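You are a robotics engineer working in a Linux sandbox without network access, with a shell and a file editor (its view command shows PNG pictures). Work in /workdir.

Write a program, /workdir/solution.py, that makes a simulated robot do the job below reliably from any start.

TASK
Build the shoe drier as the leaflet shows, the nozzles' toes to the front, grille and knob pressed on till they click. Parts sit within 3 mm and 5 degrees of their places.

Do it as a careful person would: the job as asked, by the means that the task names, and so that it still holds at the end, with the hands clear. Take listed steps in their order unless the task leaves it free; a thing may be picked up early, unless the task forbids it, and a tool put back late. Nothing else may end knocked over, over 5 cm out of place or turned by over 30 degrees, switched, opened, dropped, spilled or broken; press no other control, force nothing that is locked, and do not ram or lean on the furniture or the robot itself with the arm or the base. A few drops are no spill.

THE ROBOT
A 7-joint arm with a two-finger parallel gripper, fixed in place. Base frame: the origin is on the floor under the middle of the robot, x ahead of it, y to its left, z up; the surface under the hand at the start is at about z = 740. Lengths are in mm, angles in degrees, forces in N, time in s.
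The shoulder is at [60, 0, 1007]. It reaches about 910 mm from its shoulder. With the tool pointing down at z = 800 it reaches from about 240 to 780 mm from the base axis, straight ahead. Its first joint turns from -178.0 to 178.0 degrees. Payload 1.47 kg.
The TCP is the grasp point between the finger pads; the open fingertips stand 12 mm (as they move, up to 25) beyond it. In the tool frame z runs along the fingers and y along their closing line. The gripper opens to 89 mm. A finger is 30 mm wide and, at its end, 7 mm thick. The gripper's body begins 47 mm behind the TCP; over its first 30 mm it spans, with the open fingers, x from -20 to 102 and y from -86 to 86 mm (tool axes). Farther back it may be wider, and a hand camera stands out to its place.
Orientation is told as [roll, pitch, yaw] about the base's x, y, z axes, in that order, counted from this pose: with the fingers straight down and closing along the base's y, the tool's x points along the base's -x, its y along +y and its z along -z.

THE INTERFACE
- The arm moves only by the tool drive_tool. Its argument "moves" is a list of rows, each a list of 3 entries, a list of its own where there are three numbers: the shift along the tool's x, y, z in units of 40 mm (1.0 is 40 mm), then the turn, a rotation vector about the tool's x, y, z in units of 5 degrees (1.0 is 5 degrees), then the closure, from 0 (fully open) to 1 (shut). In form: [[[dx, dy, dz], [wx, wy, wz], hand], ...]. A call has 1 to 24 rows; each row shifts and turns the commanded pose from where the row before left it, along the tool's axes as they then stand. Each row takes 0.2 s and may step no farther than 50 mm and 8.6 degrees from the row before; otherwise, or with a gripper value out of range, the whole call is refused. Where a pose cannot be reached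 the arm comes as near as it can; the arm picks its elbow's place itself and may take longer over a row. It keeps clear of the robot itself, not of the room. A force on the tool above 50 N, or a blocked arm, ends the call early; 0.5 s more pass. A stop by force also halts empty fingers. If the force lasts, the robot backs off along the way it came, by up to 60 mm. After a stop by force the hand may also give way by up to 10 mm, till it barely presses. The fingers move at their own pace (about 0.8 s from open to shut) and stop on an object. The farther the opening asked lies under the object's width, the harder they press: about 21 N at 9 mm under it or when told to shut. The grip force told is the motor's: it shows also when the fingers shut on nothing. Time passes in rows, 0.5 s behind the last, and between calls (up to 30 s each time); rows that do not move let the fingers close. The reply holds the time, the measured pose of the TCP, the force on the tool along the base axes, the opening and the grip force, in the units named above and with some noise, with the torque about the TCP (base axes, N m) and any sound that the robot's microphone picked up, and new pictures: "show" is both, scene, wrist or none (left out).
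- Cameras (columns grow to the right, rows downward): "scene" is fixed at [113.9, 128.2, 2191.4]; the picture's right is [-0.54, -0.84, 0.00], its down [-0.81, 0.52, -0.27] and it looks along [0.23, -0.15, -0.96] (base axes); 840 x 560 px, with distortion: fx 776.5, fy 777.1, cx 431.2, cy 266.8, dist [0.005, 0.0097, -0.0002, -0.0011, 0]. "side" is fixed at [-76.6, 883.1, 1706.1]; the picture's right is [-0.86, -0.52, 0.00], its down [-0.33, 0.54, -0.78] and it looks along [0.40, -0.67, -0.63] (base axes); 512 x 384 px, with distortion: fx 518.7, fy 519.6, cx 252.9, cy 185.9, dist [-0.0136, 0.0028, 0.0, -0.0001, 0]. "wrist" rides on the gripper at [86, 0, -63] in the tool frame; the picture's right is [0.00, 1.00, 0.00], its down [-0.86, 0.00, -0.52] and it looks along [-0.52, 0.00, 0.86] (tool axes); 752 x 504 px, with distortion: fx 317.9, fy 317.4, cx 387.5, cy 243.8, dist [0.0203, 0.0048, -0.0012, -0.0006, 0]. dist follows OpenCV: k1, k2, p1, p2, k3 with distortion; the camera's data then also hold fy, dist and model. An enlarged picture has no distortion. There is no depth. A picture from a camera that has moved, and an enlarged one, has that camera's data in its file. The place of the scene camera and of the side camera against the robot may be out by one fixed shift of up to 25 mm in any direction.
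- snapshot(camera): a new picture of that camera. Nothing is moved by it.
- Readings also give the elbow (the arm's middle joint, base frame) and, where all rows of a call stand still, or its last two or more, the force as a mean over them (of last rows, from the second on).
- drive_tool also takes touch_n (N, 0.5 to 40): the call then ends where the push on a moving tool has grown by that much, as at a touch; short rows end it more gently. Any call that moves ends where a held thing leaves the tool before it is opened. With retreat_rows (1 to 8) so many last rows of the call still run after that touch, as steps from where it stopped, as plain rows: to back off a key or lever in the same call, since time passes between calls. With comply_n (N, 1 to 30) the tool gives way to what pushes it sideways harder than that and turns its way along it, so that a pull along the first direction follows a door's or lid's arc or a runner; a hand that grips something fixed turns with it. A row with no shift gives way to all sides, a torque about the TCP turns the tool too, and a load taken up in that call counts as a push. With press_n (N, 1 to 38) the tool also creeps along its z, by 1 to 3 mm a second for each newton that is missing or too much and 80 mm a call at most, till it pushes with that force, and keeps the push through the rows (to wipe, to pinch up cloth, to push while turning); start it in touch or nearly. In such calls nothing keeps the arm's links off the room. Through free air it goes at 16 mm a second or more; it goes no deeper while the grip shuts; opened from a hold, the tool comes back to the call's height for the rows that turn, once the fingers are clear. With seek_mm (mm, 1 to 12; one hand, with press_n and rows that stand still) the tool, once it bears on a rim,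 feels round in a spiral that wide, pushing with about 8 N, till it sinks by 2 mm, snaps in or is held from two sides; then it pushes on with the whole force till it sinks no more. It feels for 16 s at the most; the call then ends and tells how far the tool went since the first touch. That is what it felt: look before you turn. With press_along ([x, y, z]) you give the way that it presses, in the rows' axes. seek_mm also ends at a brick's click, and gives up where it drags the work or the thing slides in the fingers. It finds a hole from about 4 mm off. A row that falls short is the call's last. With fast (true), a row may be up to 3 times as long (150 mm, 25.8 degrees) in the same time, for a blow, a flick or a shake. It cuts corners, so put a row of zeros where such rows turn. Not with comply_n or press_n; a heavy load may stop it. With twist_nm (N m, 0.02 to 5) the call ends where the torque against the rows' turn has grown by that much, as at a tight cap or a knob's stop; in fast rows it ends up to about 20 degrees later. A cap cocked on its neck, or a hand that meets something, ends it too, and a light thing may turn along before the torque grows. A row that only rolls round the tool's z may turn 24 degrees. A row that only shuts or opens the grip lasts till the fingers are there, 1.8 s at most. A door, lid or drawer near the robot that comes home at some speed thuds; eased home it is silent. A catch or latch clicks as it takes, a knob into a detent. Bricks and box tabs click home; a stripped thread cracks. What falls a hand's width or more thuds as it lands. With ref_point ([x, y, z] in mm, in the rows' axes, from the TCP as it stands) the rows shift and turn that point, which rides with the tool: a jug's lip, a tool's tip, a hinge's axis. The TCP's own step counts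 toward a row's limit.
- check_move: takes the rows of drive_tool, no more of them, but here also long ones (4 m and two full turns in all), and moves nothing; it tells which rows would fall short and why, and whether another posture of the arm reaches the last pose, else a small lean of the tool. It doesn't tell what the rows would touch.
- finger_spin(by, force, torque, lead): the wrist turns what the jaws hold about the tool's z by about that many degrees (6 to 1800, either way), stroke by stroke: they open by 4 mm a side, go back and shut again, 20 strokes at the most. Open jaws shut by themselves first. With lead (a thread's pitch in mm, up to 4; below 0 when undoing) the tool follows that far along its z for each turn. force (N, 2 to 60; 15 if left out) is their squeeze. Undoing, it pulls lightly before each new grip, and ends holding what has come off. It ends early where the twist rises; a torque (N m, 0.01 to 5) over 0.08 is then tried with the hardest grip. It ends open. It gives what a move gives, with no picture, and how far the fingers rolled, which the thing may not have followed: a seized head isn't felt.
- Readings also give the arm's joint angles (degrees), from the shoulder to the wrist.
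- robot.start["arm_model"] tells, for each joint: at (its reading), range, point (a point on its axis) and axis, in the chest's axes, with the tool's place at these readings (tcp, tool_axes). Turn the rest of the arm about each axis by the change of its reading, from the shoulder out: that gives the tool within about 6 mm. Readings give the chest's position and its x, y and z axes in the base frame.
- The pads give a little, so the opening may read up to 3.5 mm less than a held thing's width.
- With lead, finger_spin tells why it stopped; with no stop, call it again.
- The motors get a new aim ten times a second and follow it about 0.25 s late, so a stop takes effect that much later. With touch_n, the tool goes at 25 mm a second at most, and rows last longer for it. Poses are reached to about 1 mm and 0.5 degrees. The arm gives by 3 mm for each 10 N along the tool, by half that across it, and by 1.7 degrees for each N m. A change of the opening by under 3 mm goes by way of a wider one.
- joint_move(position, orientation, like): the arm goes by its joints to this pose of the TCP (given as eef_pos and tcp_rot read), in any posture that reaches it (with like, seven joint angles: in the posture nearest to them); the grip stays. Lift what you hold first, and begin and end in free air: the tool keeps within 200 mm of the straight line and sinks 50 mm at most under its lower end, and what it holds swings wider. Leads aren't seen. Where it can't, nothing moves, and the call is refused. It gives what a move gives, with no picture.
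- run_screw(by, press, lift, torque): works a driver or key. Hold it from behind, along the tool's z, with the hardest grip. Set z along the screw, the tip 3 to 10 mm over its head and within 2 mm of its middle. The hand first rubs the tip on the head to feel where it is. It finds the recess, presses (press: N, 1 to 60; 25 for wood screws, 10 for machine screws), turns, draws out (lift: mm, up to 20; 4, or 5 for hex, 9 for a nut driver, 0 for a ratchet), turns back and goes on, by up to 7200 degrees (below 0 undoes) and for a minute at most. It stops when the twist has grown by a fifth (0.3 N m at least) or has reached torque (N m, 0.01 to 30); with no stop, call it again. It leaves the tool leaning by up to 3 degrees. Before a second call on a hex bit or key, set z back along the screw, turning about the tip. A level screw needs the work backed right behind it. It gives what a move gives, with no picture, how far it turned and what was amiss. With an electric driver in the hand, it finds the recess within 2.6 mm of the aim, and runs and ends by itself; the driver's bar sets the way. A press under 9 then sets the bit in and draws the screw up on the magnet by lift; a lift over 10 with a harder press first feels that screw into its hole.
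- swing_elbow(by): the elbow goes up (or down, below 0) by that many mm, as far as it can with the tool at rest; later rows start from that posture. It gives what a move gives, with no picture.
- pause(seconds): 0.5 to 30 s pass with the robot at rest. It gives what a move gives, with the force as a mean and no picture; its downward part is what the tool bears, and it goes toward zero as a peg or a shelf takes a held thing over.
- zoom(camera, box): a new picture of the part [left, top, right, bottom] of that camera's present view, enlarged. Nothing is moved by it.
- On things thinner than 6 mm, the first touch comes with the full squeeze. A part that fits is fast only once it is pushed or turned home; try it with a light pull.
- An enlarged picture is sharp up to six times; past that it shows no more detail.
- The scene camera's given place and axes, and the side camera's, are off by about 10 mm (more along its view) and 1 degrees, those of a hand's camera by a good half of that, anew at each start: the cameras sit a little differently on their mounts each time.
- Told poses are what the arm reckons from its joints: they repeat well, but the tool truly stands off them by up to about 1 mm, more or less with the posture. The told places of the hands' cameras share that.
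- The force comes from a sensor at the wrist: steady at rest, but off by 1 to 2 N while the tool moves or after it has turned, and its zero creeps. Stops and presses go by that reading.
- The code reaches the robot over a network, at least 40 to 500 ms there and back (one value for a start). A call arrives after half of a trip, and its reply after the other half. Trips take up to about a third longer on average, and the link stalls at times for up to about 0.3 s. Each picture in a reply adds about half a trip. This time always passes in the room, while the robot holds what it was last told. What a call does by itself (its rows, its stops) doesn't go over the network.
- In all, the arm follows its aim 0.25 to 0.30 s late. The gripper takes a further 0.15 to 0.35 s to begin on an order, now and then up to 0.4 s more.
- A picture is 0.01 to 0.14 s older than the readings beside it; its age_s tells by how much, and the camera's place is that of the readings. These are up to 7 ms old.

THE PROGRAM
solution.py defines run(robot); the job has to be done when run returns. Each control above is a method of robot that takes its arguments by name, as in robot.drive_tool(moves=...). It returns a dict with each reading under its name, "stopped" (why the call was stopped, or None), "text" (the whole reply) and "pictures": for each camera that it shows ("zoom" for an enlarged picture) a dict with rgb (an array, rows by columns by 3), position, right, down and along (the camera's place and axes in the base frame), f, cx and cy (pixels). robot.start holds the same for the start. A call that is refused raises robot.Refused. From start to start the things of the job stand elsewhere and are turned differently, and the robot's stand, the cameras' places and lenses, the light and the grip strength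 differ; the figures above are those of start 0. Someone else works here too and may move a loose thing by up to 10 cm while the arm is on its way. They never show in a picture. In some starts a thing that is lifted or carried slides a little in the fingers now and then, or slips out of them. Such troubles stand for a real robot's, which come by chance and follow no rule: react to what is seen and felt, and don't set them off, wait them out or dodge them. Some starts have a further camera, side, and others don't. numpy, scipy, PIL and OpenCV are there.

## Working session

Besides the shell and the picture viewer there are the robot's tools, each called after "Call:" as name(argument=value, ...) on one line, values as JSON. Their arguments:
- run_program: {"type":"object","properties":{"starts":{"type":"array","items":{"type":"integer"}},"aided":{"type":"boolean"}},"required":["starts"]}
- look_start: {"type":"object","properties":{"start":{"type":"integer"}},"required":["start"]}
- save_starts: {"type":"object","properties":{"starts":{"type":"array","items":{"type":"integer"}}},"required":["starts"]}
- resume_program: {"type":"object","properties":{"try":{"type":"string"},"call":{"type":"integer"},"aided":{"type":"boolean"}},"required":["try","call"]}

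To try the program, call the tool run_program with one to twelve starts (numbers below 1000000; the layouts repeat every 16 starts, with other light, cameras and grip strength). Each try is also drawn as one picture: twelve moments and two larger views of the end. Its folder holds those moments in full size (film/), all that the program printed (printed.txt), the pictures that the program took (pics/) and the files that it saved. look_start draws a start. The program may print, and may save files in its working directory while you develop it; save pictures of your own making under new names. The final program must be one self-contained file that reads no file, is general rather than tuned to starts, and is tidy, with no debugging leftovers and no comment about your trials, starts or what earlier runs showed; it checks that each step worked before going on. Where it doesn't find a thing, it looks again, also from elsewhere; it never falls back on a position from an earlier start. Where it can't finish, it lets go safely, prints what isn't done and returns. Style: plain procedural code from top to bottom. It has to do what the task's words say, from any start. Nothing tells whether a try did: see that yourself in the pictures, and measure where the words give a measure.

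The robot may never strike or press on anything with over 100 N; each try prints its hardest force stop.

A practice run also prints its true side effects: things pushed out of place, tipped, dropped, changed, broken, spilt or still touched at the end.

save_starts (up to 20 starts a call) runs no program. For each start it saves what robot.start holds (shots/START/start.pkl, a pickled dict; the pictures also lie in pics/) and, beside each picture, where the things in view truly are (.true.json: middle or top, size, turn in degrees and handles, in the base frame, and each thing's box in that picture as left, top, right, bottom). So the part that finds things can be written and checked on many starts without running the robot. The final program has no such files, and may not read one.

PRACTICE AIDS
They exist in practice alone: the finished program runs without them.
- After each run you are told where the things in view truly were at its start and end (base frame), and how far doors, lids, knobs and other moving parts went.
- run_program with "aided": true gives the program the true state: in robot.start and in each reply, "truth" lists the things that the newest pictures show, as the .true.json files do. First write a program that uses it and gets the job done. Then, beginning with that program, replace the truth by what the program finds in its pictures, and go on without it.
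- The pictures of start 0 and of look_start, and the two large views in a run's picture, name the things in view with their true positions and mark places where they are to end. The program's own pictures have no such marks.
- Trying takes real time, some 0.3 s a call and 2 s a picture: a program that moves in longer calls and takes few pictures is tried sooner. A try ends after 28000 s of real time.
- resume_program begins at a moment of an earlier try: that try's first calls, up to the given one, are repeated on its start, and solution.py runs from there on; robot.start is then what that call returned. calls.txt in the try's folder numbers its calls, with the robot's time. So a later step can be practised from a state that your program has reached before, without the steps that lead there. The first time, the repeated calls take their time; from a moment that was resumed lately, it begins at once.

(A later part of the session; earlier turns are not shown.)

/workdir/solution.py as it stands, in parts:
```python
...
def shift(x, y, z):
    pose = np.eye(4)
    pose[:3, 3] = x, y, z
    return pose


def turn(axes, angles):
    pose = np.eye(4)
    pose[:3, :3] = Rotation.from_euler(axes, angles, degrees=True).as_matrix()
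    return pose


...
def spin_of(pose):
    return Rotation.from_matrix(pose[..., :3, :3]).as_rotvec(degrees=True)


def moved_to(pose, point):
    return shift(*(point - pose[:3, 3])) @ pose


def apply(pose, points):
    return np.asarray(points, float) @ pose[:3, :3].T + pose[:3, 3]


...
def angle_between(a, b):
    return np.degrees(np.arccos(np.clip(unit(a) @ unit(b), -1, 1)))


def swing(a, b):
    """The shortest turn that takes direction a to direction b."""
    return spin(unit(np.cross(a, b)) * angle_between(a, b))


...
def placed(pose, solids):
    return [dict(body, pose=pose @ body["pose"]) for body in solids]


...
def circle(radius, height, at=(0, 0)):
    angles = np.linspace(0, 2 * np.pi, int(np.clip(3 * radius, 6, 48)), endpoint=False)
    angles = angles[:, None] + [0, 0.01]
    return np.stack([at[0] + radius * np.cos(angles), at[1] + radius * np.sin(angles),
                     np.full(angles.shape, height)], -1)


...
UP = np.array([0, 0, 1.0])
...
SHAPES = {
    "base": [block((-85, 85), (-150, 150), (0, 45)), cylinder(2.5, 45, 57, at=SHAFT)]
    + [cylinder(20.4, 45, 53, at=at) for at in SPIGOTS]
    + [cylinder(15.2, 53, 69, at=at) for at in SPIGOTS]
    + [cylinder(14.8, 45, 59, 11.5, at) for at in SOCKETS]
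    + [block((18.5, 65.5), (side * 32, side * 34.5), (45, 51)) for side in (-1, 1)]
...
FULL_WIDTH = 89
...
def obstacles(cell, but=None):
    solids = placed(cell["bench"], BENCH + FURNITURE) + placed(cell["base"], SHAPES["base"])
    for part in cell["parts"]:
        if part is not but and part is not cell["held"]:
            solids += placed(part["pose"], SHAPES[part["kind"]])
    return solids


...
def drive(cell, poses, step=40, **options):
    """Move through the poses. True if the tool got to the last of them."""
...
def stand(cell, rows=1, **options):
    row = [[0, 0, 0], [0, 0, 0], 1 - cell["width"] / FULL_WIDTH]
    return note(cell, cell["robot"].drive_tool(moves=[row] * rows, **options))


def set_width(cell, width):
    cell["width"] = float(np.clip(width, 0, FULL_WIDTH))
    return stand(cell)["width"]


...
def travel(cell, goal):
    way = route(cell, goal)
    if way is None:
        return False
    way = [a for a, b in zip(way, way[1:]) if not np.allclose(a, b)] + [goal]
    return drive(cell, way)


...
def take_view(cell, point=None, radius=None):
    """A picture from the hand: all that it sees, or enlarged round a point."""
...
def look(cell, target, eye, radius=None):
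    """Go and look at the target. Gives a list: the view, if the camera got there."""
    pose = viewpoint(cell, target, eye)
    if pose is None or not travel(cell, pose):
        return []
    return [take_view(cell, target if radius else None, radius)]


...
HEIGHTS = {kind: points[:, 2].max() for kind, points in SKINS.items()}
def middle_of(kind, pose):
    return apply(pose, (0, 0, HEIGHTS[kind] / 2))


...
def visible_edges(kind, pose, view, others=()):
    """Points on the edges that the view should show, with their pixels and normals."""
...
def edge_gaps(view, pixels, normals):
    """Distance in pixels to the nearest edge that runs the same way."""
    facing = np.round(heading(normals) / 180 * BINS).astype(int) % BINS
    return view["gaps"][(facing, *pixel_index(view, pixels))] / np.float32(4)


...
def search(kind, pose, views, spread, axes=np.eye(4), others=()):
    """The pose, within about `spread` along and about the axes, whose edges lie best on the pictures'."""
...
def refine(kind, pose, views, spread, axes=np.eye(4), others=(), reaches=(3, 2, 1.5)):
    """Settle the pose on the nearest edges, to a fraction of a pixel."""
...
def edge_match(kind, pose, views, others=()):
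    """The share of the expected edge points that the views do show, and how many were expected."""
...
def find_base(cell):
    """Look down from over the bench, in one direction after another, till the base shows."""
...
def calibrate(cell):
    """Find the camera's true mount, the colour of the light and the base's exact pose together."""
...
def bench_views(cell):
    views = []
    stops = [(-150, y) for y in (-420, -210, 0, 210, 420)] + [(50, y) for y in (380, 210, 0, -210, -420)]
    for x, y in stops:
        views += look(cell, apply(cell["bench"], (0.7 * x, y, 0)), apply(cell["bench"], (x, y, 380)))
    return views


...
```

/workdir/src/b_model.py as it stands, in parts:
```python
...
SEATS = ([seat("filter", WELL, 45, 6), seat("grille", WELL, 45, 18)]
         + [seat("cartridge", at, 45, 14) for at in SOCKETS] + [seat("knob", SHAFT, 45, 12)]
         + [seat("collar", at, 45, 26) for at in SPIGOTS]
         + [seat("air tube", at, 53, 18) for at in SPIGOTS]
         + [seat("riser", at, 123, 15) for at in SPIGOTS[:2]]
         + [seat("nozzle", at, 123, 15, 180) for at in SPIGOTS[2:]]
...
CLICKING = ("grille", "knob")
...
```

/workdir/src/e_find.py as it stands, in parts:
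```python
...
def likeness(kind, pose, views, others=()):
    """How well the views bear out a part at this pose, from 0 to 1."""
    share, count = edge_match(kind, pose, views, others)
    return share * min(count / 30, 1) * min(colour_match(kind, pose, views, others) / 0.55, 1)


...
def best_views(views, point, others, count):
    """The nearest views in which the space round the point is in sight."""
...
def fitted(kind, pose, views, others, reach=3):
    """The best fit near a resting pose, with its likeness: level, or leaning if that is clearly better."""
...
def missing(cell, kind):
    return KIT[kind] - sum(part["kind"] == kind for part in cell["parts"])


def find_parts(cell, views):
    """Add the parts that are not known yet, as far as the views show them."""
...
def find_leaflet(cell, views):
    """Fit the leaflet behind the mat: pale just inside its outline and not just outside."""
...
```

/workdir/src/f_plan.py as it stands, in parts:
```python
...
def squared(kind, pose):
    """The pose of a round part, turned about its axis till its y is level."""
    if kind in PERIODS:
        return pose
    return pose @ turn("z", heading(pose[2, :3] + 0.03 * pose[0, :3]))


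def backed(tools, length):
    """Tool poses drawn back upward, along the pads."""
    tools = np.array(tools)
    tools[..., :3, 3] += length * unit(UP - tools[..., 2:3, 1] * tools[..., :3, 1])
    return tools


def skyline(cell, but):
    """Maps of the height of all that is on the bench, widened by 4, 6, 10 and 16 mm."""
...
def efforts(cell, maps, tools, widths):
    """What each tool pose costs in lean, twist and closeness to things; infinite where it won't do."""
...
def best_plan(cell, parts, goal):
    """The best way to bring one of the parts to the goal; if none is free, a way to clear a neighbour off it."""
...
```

```bash
cd /workdir && cat > src/g_act.py <<'EOF'


# ---------------------------------------------------------------- keeping track of the parts

def forget(cell, part):
    cell["parts"] = [other for other in cell["parts"] if other is not part]


def review(cell, views):
    """Forget the loose parts that the views should show and don't. True if all are still there."""
    count = len(cell["parts"])
    for part in cell["parts"]:
        kind, pose, others = part["kind"], part["pose"], obstacles(cell, [part])
        near = best_views(views, middle_of(kind, pose), others, 3)
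        if part["place"] is None and edge_match(kind, pose, near, others)[1] > 45:
            trace("review", kind, likeness(kind, pose, near, others))
            if likeness(kind, pose, near, others) < 0.45 and fitted(kind, pose, near, others, 1.5)[0] < 0.42:
                trace("GONE", kind, pose[:3, 3])
                forget(cell, part)
    return len(cell["parts"]) == count


def survey(cell):
    """Look over the whole bench and bring the list of parts up to date."""
    set_width(cell, FULL_WIDTH)
    views = bench_views(cell)
    find_leaflet(cell, views)
    cell["parts"] = [part for part in cell["parts"] if part["place"] is not None]
    find_parts(cell, views)
    trace("SURVEY", len(views), {kind: missing(cell, kind) for kind in KIT if missing(cell, kind)})


def unspun(kind, pose, like):
    """The pose of a round part, turned about its axis to be nearest to another."""
    return pose if kind in PERIODS else moved_to(swing(like[:3, 2], pose[:3, 2]) @ like, pose[:3, 3])


# ---------------------------------------------------------------- taking and leaving parts

def let_go(cell, width):
    set_width(cell, width + MARGIN)
    cell["held"] = None
    drive(cell, [backed(cell["tool"], LIFT)], step=15)


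def holding(cell, width):
    return -5 < cell["reply"]["width"] - width < 3


def pick(cell, part, grasp, width):
    """Look at the part from close by, take it and lift it. True if it is in the hand."""
    kind, pose = part["kind"], squared(part["kind"], part["pose"])
    cell["width"] = min(width + MARGIN, FULL_WIDTH)
    if not travel(cell, backed(pose @ grasp, LIFT)):
        return False
    view = take_view(cell, middle_of(kind, pose), 75)
    score, seen = fitted(kind, pose, [view], obstacles(cell, [part]), 2)
    trace("hover", kind, score, seen[:3, 3] - pose[:3, 3], angle_between(seen[:3, 2], pose[:3, 2]), shot(view, [(kind, seen)]))
    if score < 0.45:
        forget(cell, part)
        return False
    part["pose"] = unspun(kind, seen, pose)
    goal = part["pose"] @ grasp
    if norm(goal[:3, 3] - (pose @ grasp)[:3, 3]) > 6:
        return False
    drive(cell, [backed(goal, LIFT - 15)], step=15)
    if not drive(cell, [goal], step=5, touch_n=6):
        drive(cell, [backed(goal, LIFT)], step=15)
        return False
    set_width(cell, width - 12)
    stand(cell, 2)
    miss = inv(cell["tool"]) @ goal
    trace("closed", cell["reply"]["width"], width, miss[:3, 3], spin_of(miss))
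    cell["held"] = part
    cell["grip"] = shift(miss[0, 3], 0, miss[2, 3]) @ turn("y", spin_of(miss)[1]) @ inv(grasp)
    if holding(cell, width) and drive(cell, [backed(cell["tool"], LIFT)], step=12) and holding(cell, width):
        return True
    let_go(cell, width)
    return False


def see_grip(cell, view):
    """Measure how the part sits between the pads. False if it doesn't show there."""
    kind, tool, others = cell["held"]["kind"], cell["tool"], obstacles(cell)
    pose, fits = tool @ cell["grip"], []
    for slide in (1.5, 6, 12):
        spread = slide, 0.4, slide, 0.5, 2 * slide, 0.5
        fit = refine(kind, search(kind, pose, [view], spread, tool, others), [view], spread, tool, others)
        fits.append((likeness(kind, fit, [view], others) - 0.008 * slide, fit))
    score, fit = max(fits, key=lambda pair: pair[0])
    trace("grip", kind, [f[0] for f in fits], (inv(tool) @ fit)[:3, 3] - cell["grip"][:3, 3], spin_of(inv(tool) @ fit @ inv(cell["grip"])), shot(view, [(kind, fit)]))
    cell["grip"] = inv(tool) @ fit
    return score > 0.4


def see_seat(cell, view, place):
    """Where the seat is, as seen in the same picture as the part that is to go there."""
    held = placed(cell["tool"] @ cell["grip"], SHAPES[cell["held"]["kind"]])
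    seat, goal = SEATS[place], cell["base"] @ SEATS[place]["pose"]
    if seat["kind"] in ("riser", "nozzle"):
        mouth = goal[:3, 3] + seat["depth"] * UP
        under = min((part for part in cell["parts"] if part["place"] is not None),
                    key=lambda part: norm(apply(part["pose"], HEIGHTS[part["kind"]] * UP) - mouth))
        kind, pose, others = under["kind"], under["pose"], obstacles(cell, [under]) + held
        spread = 1.5, 1.5, 0.3, 0.1, 0.1, 0
    else:
        kind, pose, spread = "base", cell["base"], (1.5, 1.5, 0.7, 0.15, 0.15, 0.4)
        others = held + [body for part in cell["parts"] if part is not cell["held"]
                         for body in placed(part["pose"], SHAPES[part["kind"]])]
    seen = refine(kind, search(kind, pose, [view], spread, others=others), [view], spread, others=others)
    share, count = edge_match(kind, seen, [view], others)
    trace("seat", kind, share, count, (seen @ inv(pose) @ goal - goal)[:3, 3], spin_of(seen @ inv(pose)), shot(view, [(kind, seen)], others))
    return seen @ inv(pose) @ goal if share > 0.5 and count > 20 else None


def best_tool(cell, goal, width):
    """The easiest tool pose that has the held part at the goal, or None."""
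    kind = cell["held"]["kind"]
    ends = [np.eye(4)] + [shift(0, 0, HEIGHTS[kind]) @ turn("x", 180)] * (kind in TWO_ENDED)
    tools = np.array([squared(kind, goal) @ end @ turn("z", yaw) @ inv(cell["grip"])
                      for end in ends for yaw in range(0, 360, PERIODS.get(kind, 15))])
    maps = skyline(cell, [])
    for allowance in (1, 4, 8):
        cost = efforts(cell, maps, shift(0, 0, allowance) @ tools, np.full(len(tools), width))
        if np.isfinite(cost.min()):
            return tools[cost.argmin()]
    return None


def lower(cell, tool, depth):
    """Go down to the tool pose till the part bears. Gives how far above it the tool stopped."""
    if drive(cell, [shift(0, 0, depth + 3) @ tool], step=5, touch_n=8):
        drive(cell, [shift(0, 0, -2.5) @ tool], step=1.6, touch_n=6)
    trace("lowered", (cell["tool"] - tool)[:3, 3], cell["reply"]["force"])
    return cell["tool"][2, 3] - tool[2, 3]


def press(cell, force, rows, **options):
    down = (-cell["tool"][2, :3]).tolist()
    return stand(cell, rows, press_n=force, press_along=down, **options)


def put(cell, goal, width, place):
    """Leave the held part at the goal: a seat, or a free spot if place is None. True if it stays there."""
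    part, depth = cell["held"], 0 if place is None else SEATS[place]["depth"]
    kind = part["kind"]
    if not see_grip(cell, take_view(cell)):
        return False
    tool = best_tool(cell, goal, width)
    if tool is None or not travel(cell, shift(0, 0, depth + 35) @ tool) or not holding(cell, width):
        return False
    turned, view = inv(goal) @ tool @ cell["grip"], take_view(cell)
    if not see_grip(cell, view):
        return False
    goal = goal if place is None else see_seat(cell, view, place)
    if goal is None:
        return False
    tool, cell["clicked"] = goal @ turned @ inv(cell["grip"]), False
    if lower(cell, tool, depth) > 4 and place is not None:
        press(cell, 12, 8, seek_mm=3)
        trace("sought", (cell["tool"] - tool)[:3, 3])
    if kind in CLICKING and place is not None and not cell["clicked"]:
        press(cell, 30, 10)
        trace("pressed", (cell["tool"] - tool)[:3, 3])
    part["pose"] = goal
    let_go(cell, width)
    view = take_view(cell, middle_of(kind, goal), 75)
    score, seen = fitted(kind, goal, [view], obstacles(cell, [part]), 2)
    trace("left", kind, score, seen[:3, 3] - goal[:3, 3], angle_between(seen[:3, 2], goal[:3, 2]), shot(view, [(kind, seen)]))
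    part["place"] = place
    return True


def run(robot):
    cell = new_cell(robot)
    if not (find_base(cell) and calibrate(cell)):
        return
    survey(cell)
    for _ in range(26):
        filled = [part["place"] for part in cell["parts"]]
        place = next((i for i in range(len(SEATS)) if i not in filled), None)
        if place is None:
            break
        goal = cell["base"] @ SEATS[place]["pose"]
        way = best_plan(cell, [part for part in cell["parts"] if part["kind"] == SEATS[place]["kind"] and part["place"] is None], goal)
        if way is None:
            trace("NO PLAN", place)
            break
        part = way["part"]
        grasp, width = (GRASPS[part["kind"]][key][way["grasp"]] for key in ("poses", "widths"))
        trace("PLAN", place, part["kind"], part["pose"][:3, 3], way["cost"], angle_between(grasp[:3, 2], -UP), way["station"] is not None)
        set_width(cell, FULL_WIDTH)
        middle = middle_of(part["kind"], part["pose"])
        if not review(cell, look(cell, middle, middle + 320 * UP)):
            survey(cell)
            continue
        if not pick(cell, part, grasp, width):
            trace("PICK FAILED")
            survey(cell)
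            continue
        if not (put(cell, goal, width, place) if way["station"] is None else put(cell, way["station"], width, None)):
            trace("PUT FAILED")
            break
EOF
cat > dev/tail.py <<'EOF'


# ---- development aids
import pickle as _pickle, time as _time
np.set_printoptions(precision=2, suppress=True, linewidth=200)
_S = {"n": 0, "calls": 0, "t": 0}
def _fmt(a):
    if isinstance(a, (float, np.floating)): return f"{a:.2f}"
    if isinstance(a, (list, tuple)): return "[" + " ".join(_fmt(x) for x in a) + "]"
    return str(a)
def trace(*a):
    s = f"{_S['calls']:3d} {_S['t']:6.1f} " + " ".join(_fmt(x) for x in a)
    open("log.txt", "a").write(s + "\n")
def shot(view, items, others=()):
    im = np.clip(view['image'][:, :, ::-1], 0, 255).astype(np.uint8).copy()
    for kind, pose in items:
        _, px, n = visible_edges(kind, pose, view, list(view['fingers']) + list(others))
        for p, g in zip(px, edge_gaps(view, px, n)):
            cv2.circle(im, tuple(np.round(p * 16).astype(int).tolist()), 16, (0, 255, 0) if g < 1.6 else (0, 0, 255), -1, cv2.LINE_AA, 4)
    _S["n"] += 1
    name = f"s{_S['n']:03d}.jpg"; cv2.imwrite(name, im)
    return name
class _Spy:
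    def __init__(self, robot): self._r = robot; self.start = robot.start; self.Refused = robot.Refused
    def __getattr__(self, name):
        f = getattr(self._r, name)
        def call(**k):
            r = f(**k); _S["calls"] += 1; _S["t"] = r.get("time", _S["t"])
            o = {a: b for a, b in k.items() if a != "moves"}
            open("replies.txt", "a").write(f"--- {_S['calls']} {name} rows={len(k.get('moves', []))} {o}\n{r['text']}\n")
            if r.get("stopped") and "as much as was asked" not in r["stopped"]: trace("STOPPED", r["stopped"])
            extra = [l for l in r["text"].splitlines() if "sound" in l.lower() or "heard" in l.lower()]
            if extra: trace("SOUND", extra)
            if name == "zoom" and "cell" in _S:
                _pickle.dump({a: b for a, b in _S["cell"].items() if a != "robot"}, open(f"c{_S['calls']:03d}.pkl", "wb"))
            return r
        return call
_run, _new_cell = run, new_cell
def new_cell(robot):
    _S["cell"] = _new_cell(robot); return _S["cell"]
def run(robot):
    _run(_Spy(robot)); trace("END cpu", _time.process_time())
EOF
cat > dev/build.sh <<'EOF'
#!/bin/sh
cd /workdir && cat src/[a-x]_*.py dev/tail.py > solution.py && python3 -c "import solution"
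EOF
chmod +x dev/build.sh; dev/build.sh
```

```text
(no output)
```

Call:
run_program(starts=[25,24])

```text
start 25: the program ran to its end; ended at 800 s after 385 calls; force stops 0; side effects: none; picture: runs/008_start25/film.png
truly, at the start (base frame, mm): drip collar middle [377.0, 360.0, 758.0], turned -90.0 degrees; air tube middle [632.0, 192.0, 792.0], turned 63.0 degrees; nozzle middle [400.0, -225.0, 784.0], turned -90.0 degrees; drip collar middle [377.0, 272.0, 758.0], turned -90.0 degrees; air tube middle [408.0, 428.0, 782.0], turned -106.0 degrees; nozzle middle [400.0, -335.0, 784.0], turned -90.0 degrees; drip collar middle [673.0, 266.0, 758.0], turned 49.0 degrees; air tube middle [591.0, 271.0, 792.0], turned -103.0 degrees; riser tube middle [519.0, -408.0, 782.0], turned 151.0 degrees; nozzle middle [515.0, -225.0, 784.0], turned -90.0 degrees; drip collar middle [498.0, 261.0, 758.0], turned 153.0 degrees; air tube middle [616.0, 390.0, 792.0], turned -108.0 degrees; riser tube middle [587.0, -212.0, 782.0], turned 164.0 degrees; nozzle middle [515.0, -335.0, 784.0], turned -90.0 degrees; charcoal cartridge middle [521.0, 186.0, 772.0], turned 104.0 degrees; charcoal cartridge middle [633.0, -267.0, 772.0], turned -119.0 degrees
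truly, at the end (base frame, mm): drip collar middle [508.0, -109.0, 803.0], turned -61.0 degrees; air tube middle [598.0, 110.0, 845.0], turned 62.0 degrees; nozzle middle [496.0, -110.0, 906.0], turned -90.0 degrees; drip collar middle [598.0, 110.0, 803.0], turned -121.0 degrees; air tube middle [508.0, 110.0, 845.0], turned -140.0 degrees; nozzle middle [587.0, -111.0, 956.0], turned -90.0 degrees; drip collar middle [597.0, -110.0, 803.0], turned -42.0 degrees; air tube middle [508.0, -110.0, 845.0], turned -141.0 degrees; riser tube middle [599.0, 110.0, 905.0], turned -149.0 degrees; nozzle middle [495.0, 110.0, 906.0], turned -91.0 degrees; drip collar middle [508.0, 110.0, 803.0], turned 46.0 degrees; air tube middle [598.0, -110.0, 845.0], turned -153.0 degrees; riser tube middle [599.0, -110.0, 905.0], turned 164.0 degrees; nozzle middle [587.0, 110.0, 956.0], turned -90.0 degrees; charcoal cartridge middle [526.0, -45.0, 831.0], turned 13.0 degrees; charcoal cartridge middle [517.0, 46.0, 817.0], turned -90.0 degrees

start 24: the program ran to its end; ended at 705 s after 384 calls; force stops 0; side effects: none; picture: runs/008_start24/film.png
truly, at the start (base frame, mm): drip collar middle [397.0, 494.0, 748.0], turned 75.0 degrees; air tube middle [470.0, 414.0, 792.0], turned 1.0 degrees; nozzle middle [400.0, -175.0, 784.0], turned -90.0 degrees; drip collar middle [370.0, 381.0, 758.0], turned -57.0 degrees; air tube middle [634.0, 251.0, 792.0], turned -83.0 degrees; nozzle middle [400.0, -285.0, 784.0], turned -90.0 degrees; drip collar middle [499.0, 499.0, 748.0], turned 61.0 degrees; air tube middle [652.0, 375.0, 792.0], turned 158.0 degrees; riser tube middle [516.0, -341.0, 782.0], turned -154.0 degrees; nozzle middle [515.0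, -175.0, 784.0], turned -90.0 degrees; drip collar middle [612.0, 492.0, 748.0], turned -118.0 degrees; air tube middle [657.0, 305.0, 792.0], turned 85.0 degrees; riser tube middle [624.0, -272.0, 782.0], turned 9.0 degrees; nozzle middle [515.0, -285.0, 784.0], turned -90.0 degrees; charcoal cartridge middle [338.0, -235.0, 772.0], turned -91.0 degrees; charcoal cartridge middle [429.0, -118.0, 772.0], turned 34.0 degrees
truly, at the end (base frame, mm): drip collar middle [598.0, -60.0, 803.0], turned -15.0 degrees; air tube middle [598.0, 160.0, 845.0], turned -29.0 degrees; nozzle middle [495.0, -60.0, 906.0], turned -89.0 degrees; drip collar middle [598.0, 160.0, 803.0], turned -71.0 degrees; air tube middle [508.0, -60.0, 845.0], turned -128.0 degrees; nozzle middle [579.0, -60.0, 958.0], turned -90.0 degrees; drip collar middle [507.0, 160.0, 803.0], turned 31.0 degrees; air tube middle [597.0, -60.0, 845.0], turned 112.0 degrees; riser tube middle [597.0, -60.0, 905.0], turned -79.0 degrees; nozzle middle [490.0, 160.0, 907.0], turned -90.0 degrees; drip collar middle [508.0, -60.0, 803.0], turned 90.0 degrees; air tube middle [508.0, 160.0, 845.0], turned 57.0 degrees; riser tube middle [599.0, 160.0, 905.0], turned 55.0 degrees; nozzle middle [587.0, 160.0, 956.0], turned -90.0 degrees; charcoal cartridge middle [516.0, 97.0, 817.0], turned -1.0 degrees; charcoal cartridge middle [517.0, 5.0, 817.0], turned -11.0 degrees
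```

```bash
cd /workdir && grep -v review runs/008_start25/log.txt | cut -c1-150 | head -120
```

```text
 35   60.5 fit knob True 0.76 True False [386.96   1.22 759.39] [-0.  0.  1.]
 35   60.5 fit cartridge True 0.73 True False [ 634.4  -268.29  772.64] [-0.  0.  1.]
 35   60.5 fit cartridge True 0.66 False False [521.39 186.15 772.64] [-0. -0.  1.]
 35   60.5 fit riser True 0.79 True False [ 587.41 -213.    783.14] [ 0. -0.  1.]
 35   60.5 fit riser True 0.70 True False [ 518.72 -408.25  783.14] [0. 0. 1.]
 35   60.5 fit collar True 0.86 True False [377.99 273.21 758.64] [-0. -0.  1.]
 35   60.5 fit collar True 0.85 True False [378.94 360.89 758.64] [-0. -0.  1.]
 35   60.5 fit collar True 0.84 True False [498.86 261.31 758.64] [-0. -0.  1.]
 35   60.5 fit collar True 0.62 False False [673.3  264.89 760.93] [0.02 0.01 1.  ]
 35   60.5 fit filter True 0.68 False False [381.11 180.84 757.94] [-0.   -0.01  1.  ]
 35   60.5 fit filter True 0.64 False False [381.83 180.74 758.61] [-0. -0.  1.]
 35   60.5 fit air tube True 0.71 True False [591.34 269.74 792.52] [-0.01  0.01  1.  ]
 35   60.5 fit air tube True 0.71 True False [409.75 428.51 783.14] [-0.  0.  1.]
 35   60.5 fit air tube True 0.68 True False [619.45 389.03 793.14] [-0.  0.  1.]
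 35   60.5 fit air tube True 0.66 False False [632.28 191.11 793.14] [ 0. -0.  1.]
 35   60.5 fit air tube True 0.27 False False [594.58   9.94 829.57] [ 0.08 -0.1   0.99]
 35   60.5 fit air tube True 0.25 False False [ 410.72 -225.47  775.96] [-0.3   0.03  0.95]
 35   60.5 fit air tube True 0.23 False False [ 506.86 -226.01  793.14] [0. 0. 1.]
 35   60.5 fit air tube True 0.22 False False [592.49 -11.03 838.14] [-0. -0.  1.]
 35   60.5 fit grille True 0.74 True False [387.98  81.3  762.64] [ 0. -0.  1.]
 35   60.5 fit grille True 0.64 False True [389.57  79.49 758.47] [-0.1  -0.13  0.99]
 35   60.5 fit grille True 0.48 False True [387.41  51.68 762.64] [ 0. -0.  1.]
 35   60.5 fit nozzle True 0.87 True False [ 412.85 -334.3   784.51] [-0.  0.  1.]
 35   60.5 fit nozzle True 0.83 True False [ 527.55 -334.84  784.51] [-0.  0.  1.]
 35   60.5 fit nozzle True 0.76 True False [ 526.76 -225.7   782.93] [0.01 0.02 1.  ]
 35   60.5 fit nozzle True 0.75 True False [ 411.47 -222.68  784.51] [-0.  0.  1.]
 35   60.5 fit nozzle True 0.38 False True [ 386.16 -330.27  779.04] [0.13 0.03 0.99]
 35   60.5 fit nozzle True 0.36 False True [ 380.92 -225.94  782.6 ] [ 0.34 -0.02  0.94]
 35   60.5 fit cartridge False 0.73 False True [ 634.4  -268.29  772.64] [-0.  0.  1.]
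 35   60.5 fit cartridge False 0.66 True False [521.39 186.15 772.64] [-0. -0.  1.]
 35   60.5 fit collar False 0.86 False True [377.99 273.21 758.64] [-0. -0.  1.]
 35   60.5 fit collar False 0.85 False True [378.94 360.89 758.64] [-0. -0.  1.]
 35   60.5 fit collar False 0.84 False True [498.86 261.31 758.64] [-0. -0.  1.]
 35   60.5 fit collar False 0.62 True False [673.3  264.89 760.93] [0.02 0.01 1.  ]
 35   60.5 fit filter False 0.68 True False [381.11 180.84 757.94] [-0.   -0.01  1.  ]
 35   60.5 fit filter False 0.64 False True [381.83 180.74 758.61] [-0. -0.  1.]
 35   60.5 fit filter False 0.62 False True [381.11 180.84 757.94] [ 0.    0.01 -1.  ]
 35   60.5 fit filter False 0.48 False False [314.6  386.94 761.68] [ 0.97  0.   -0.24]
 35   60.5 fit filter False 0.30 False True [380.69 202.08 781.64] [ 0.01  1.   -0.  ]
 35   60.5 fit filter False 0.26 False False [318.27 -55.82 760.64] [-1.    0.01  0.  ]
 35   60.5 fit filter False 0.20 False False [685.14 -35.08 760.64] [ 1.   -0.01  0.  ]
 35   60.5 fit air tube False 0.71 False True [591.34 269.74 792.52] [-0.01  0.01  1.  ]
 35   60.5 fit air tube False 0.71 False True [409.75 428.51 783.14] [-0.  0.  1.]
 35   60.5 fit air tube False 0.68 False True [619.45 389.03 793.14] [-0.  0.  1.]
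 35   60.5 fit air tube False 0.66 True False [632.28 191.11 793.14] [ 0. -0.  1.]
 35   60.5 fit air tube False 0.45 False True [620.83  -0.11 799.35] [0.96 0.04 0.26]
 35   60.5 fit air tube False 0.29 False False [589.46 -16.7  813.64] [-0.08 -1.    0.  ]
 35   60.5 fit air tube False 0.27 False False [594.58   9.94 829.57] [ 0.08 -0.1   0.99]
 35   60.5 fit air tube False 0.25 False True [ 410.72 -225.47  775.96] [-0.3   0.03  0.95]
 35   60.5 fit air tube False 0.23 False True [ 506.86 -226.01  793.14] [0. 0. 1.]
 35   60.5 fit air tube False 0.22 False False [592.49 -11.03 838.14] [-0. -0.  1.]
 35   60.5 fit air tube False 0.20 False False [322.06 167.84 758.64] [ 1. -0. -0.]
 35   60.5 fit air tube False 0.19 False False [593.15  70.18 813.64] [ 0. -1.  0.]
 35   60.5 fit air tube False 0.18 False False [592.26 -54.21 813.64] [ 0.04 -1.    0.  ]
 35   60.5 SURVEY 10 {}
 35   60.5 PLAN 0 filter [381.15 180.96 748.94] 0.98 0.00 False
 40  103.9 hover filter 0.92 [ 2.49 -1.95  0.  ] 0.00 s001.jpg
 44  111.4 closed 40.00 40.00 [ 0.06 -0.38 -0.22] [-0.09  0.21 -0.08]
 46  113.5 grip filter [0.97 0.74 0.53] [-0.24  1.91 -0.79] [-0.24 -1.67  0.1 ] s002.jpg
 48  117.5 grip filter [0.86 0.84 0.79] [ 0.29  0.06 -0.1 ] [ 0.07 -0.01 -0.13] s003.jpg
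 48  117.5 seat base 1.00 102 [0.89 0.52 0.18] [-0.08  0.01  0.  ] s004.jpg
 50  122.7 lowered [ 0.72 -0.07  5.3 ] [-0.30 0.00 0.50]
 51  129.3 STOPPED stopped in row 8: it sank and bears again, or is held from two sides; the commanded pose is now the measured one
 51  129.3 sought [-0.48 -0.87 -0.1 ]
 54  132.7 left filter 0.88 [-0.64 -0.92  0.  ] 0.00 s005.jpg
 54  132.7 PLAN 1 grille [387.98  81.3  750.64] 3.79 12.00 False
 59  142.4 hover grille 0.95 [ 0.75 -0.85  0.  ] 0.00 s006.jpg
 63  149.6 closed 54.80 54.00 [-0.03  0.16 -0.05] [ 0.02 -0.2   0.11]
 65  151.6 grip grille [0.79 0.67 0.61] [-1.59  0.93  1.45] [-0.1  -0.53  0.2 ] s007.jpg
 68  159.7 grip grille [0.81 0.78 0.73] [ 1.03 -0.72 -1.39] [0.23 0.78 0.14] s008.jpg
 68  159.7 seat base 0.97 86 [-1.06  0.11 -0.24] [ 0.01 -0.08 -0.28] s009.jpg
 70  166.0 lowered [ 0.52 -0.44  7.4 ] [-0.50 0.40 0.90]
 71  168.9 STOPPED stopped in row 8: it sank and bears again, or is held from two sides; the commanded pose is now the measured one
 71  168.9 SOUND [heard: snap]
 71  168.9 sought [0.12 0.36 0.6 ]
 72  171.7 pressed [  0.52   0.26 -10.5 ]
 73  174.1 SOUND [heard: pop]
 75  175.9 left grille 0.85 [ 0.69 -0.43  1.5 ] 0.12 s010.jpg
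 75  175.9 PLAN 2 cartridge [ 634.4  -268.29  750.64] 0.00 0.00 False
 80  186.4 hover cartridge 0.82 [-1.47  0.78 -0.  ] 0.00 s011.jpg
 84  193.8 closed 22.00 22.00 [0.3  0.06 0.29] [-0.1  0.2 -0.1]
 86  195.8 grip cartridge [0.66 0.59 0.36] [-2.42  0.27  2.91] [-0.19  0.78 -0.31] s012.jpg
 88  200.2 grip cartridge [0.83 0.69 0.63] [-0.26  0.96 -0.25] [-0.21 -1.27 -0.62] s013.jpg
 88  200.2 seat base 1.00 182 [-0.05 -1.29  0.17] [ 0.09 -0.18 -0.05] s014.jpg
 90  205.4 lowered [ 0.41 -0.43 10.95] [0.00 0.30 0.30]
 91  213.7 STOPPED stopped in row 8: it sank and bears again, or is held from two sides; the commanded pose is now the measured one
 91  213.7 sought [-3.19  0.67 -2.85]
 94  217.2 left cartridge 0.83 [ 0.8   0.35 -0.  ] 0.00 s015.jpg
 94  217.2 PLAN 3 cartridge [521.39 186.15 750.64] 0.39 0.00 False
 99  227.3 hover cartridge 0.95 [ 1.22 -0.08  0.  ] 0.00 s016.jpg
103  234.4 closed 21.60 22.00 [0.18 0.71 0.79] [-0.2 -0.1 -0.3]
105  236.6 grip cartridge [0.76 0.63 0.39] [-3.72  1.09  3.41] [ 0.89  0.96 -0.62] s017.jpg
107  241.6 grip cartridge [0.68 0.66 0.59] [ 0.94 -0.63 -0.48] [-0.3  -0.11  0.79] s018.jpg
107  241.6 seat base 0.99 160 [ 0.71 -1.13  0.12] [ 0.08 -0.09 -0.09] s019.jpg
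109  246.8 lowered [-0.2   0.42 11.09] [-0.50 0.10 0.20]
110  264.2 sought [ 5.5   0.92 10.79]
113  268.0 left cartridge 0.85 [5.29 1.86 7.87] 1.07 s020.jpg
113  268.0 PLAN 4 knob [386.96   1.22 750.64] 1.37 0.00 False
118  278.2 hover knob 0.97 [ 1.13 -2.11 -0.  ] 0.00 s021.jpg
122  285.6 closed 30.00 29.00 [-0.11  0.69 -0.17] [ 0.1  0.4 -0.4]
124  287.8 grip knob [0.82 0.79 0.63] [-0.94  1.09  0.1 ] [-0.21 -2.51 -0.64] s022.jpg
126  292.4 grip knob [0.76 0.74 0.67] [-0.55  0.28  0.77] [-0.36  3.91 -0.74] s023.jpg
126  292.4 seat base 0.91 69 [ 1.14 -0.33  0.51] [-0.04 -0.03 -0.07] s024.jpg
128  298.5 SOUND [heard: snap]
128  298.5 lowered [-0.49 -0.56 -1.03] [-0.80 0.20 0.70]
129  301.3 pressed [-0.49 -0.76 -4.93]
130  303.7 SOUND [heard: pop]
132  305.7 left knob 0.93 [ 0.21 -0.35  0.  ] 0.01 s025.jpg
132  305.7 PLAN 5 collar [377.99 273.21 750.64] 1.40 0.00 False
137  316.5 hover collar 0.96 [ 0.48 -2.03  0.  ] 0.00 s026.jpg
141  323.6 closed 52.00 54.00 [ 0.46  0.63 -0.21] [ 0.3 -0.1  0.1]
143  325.8 grip collar [0.91 0.86 0.81] [-0.68  1.3   0.35] [ 0.19 -0.81 -0.97] s027.jpg
145  329.6 grip collar [0.89 0.84 0.79] [ 0.1  -0.5  -0.42] [ 0.62  0.1  -0.19] s028.jpg
145  329.6 seat base 0.91 100 [-1.11 -0.55 -0.19] [-0.12 -0.01  0.08] s029.jpg
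147  337.3 lowered [0.2  0.06 0.07] [-1.40 0.10 3.60]
150  341.1 left collar 1.00 [ 1.03 -0.14 -0.  ] 0.00 s030.jpg
150  341.1 PLAN 6 collar [673.16 264.78 752.94] 1.41 0.00 False
155  350.3 hover collar 0.92 [ 0.86  0.3  -2.73] 1.04 s031.jpg
159  357.6 closed 52.80 54.00 [ 0.1  -0.21  0.33] [-0.12 -0.18  0.04]
161  359.8 grip collar [0.81 0.78 0.73] [-0.51  1.51  0.3 ] [-1.25 -0.19  1.05] s032.jpg
```

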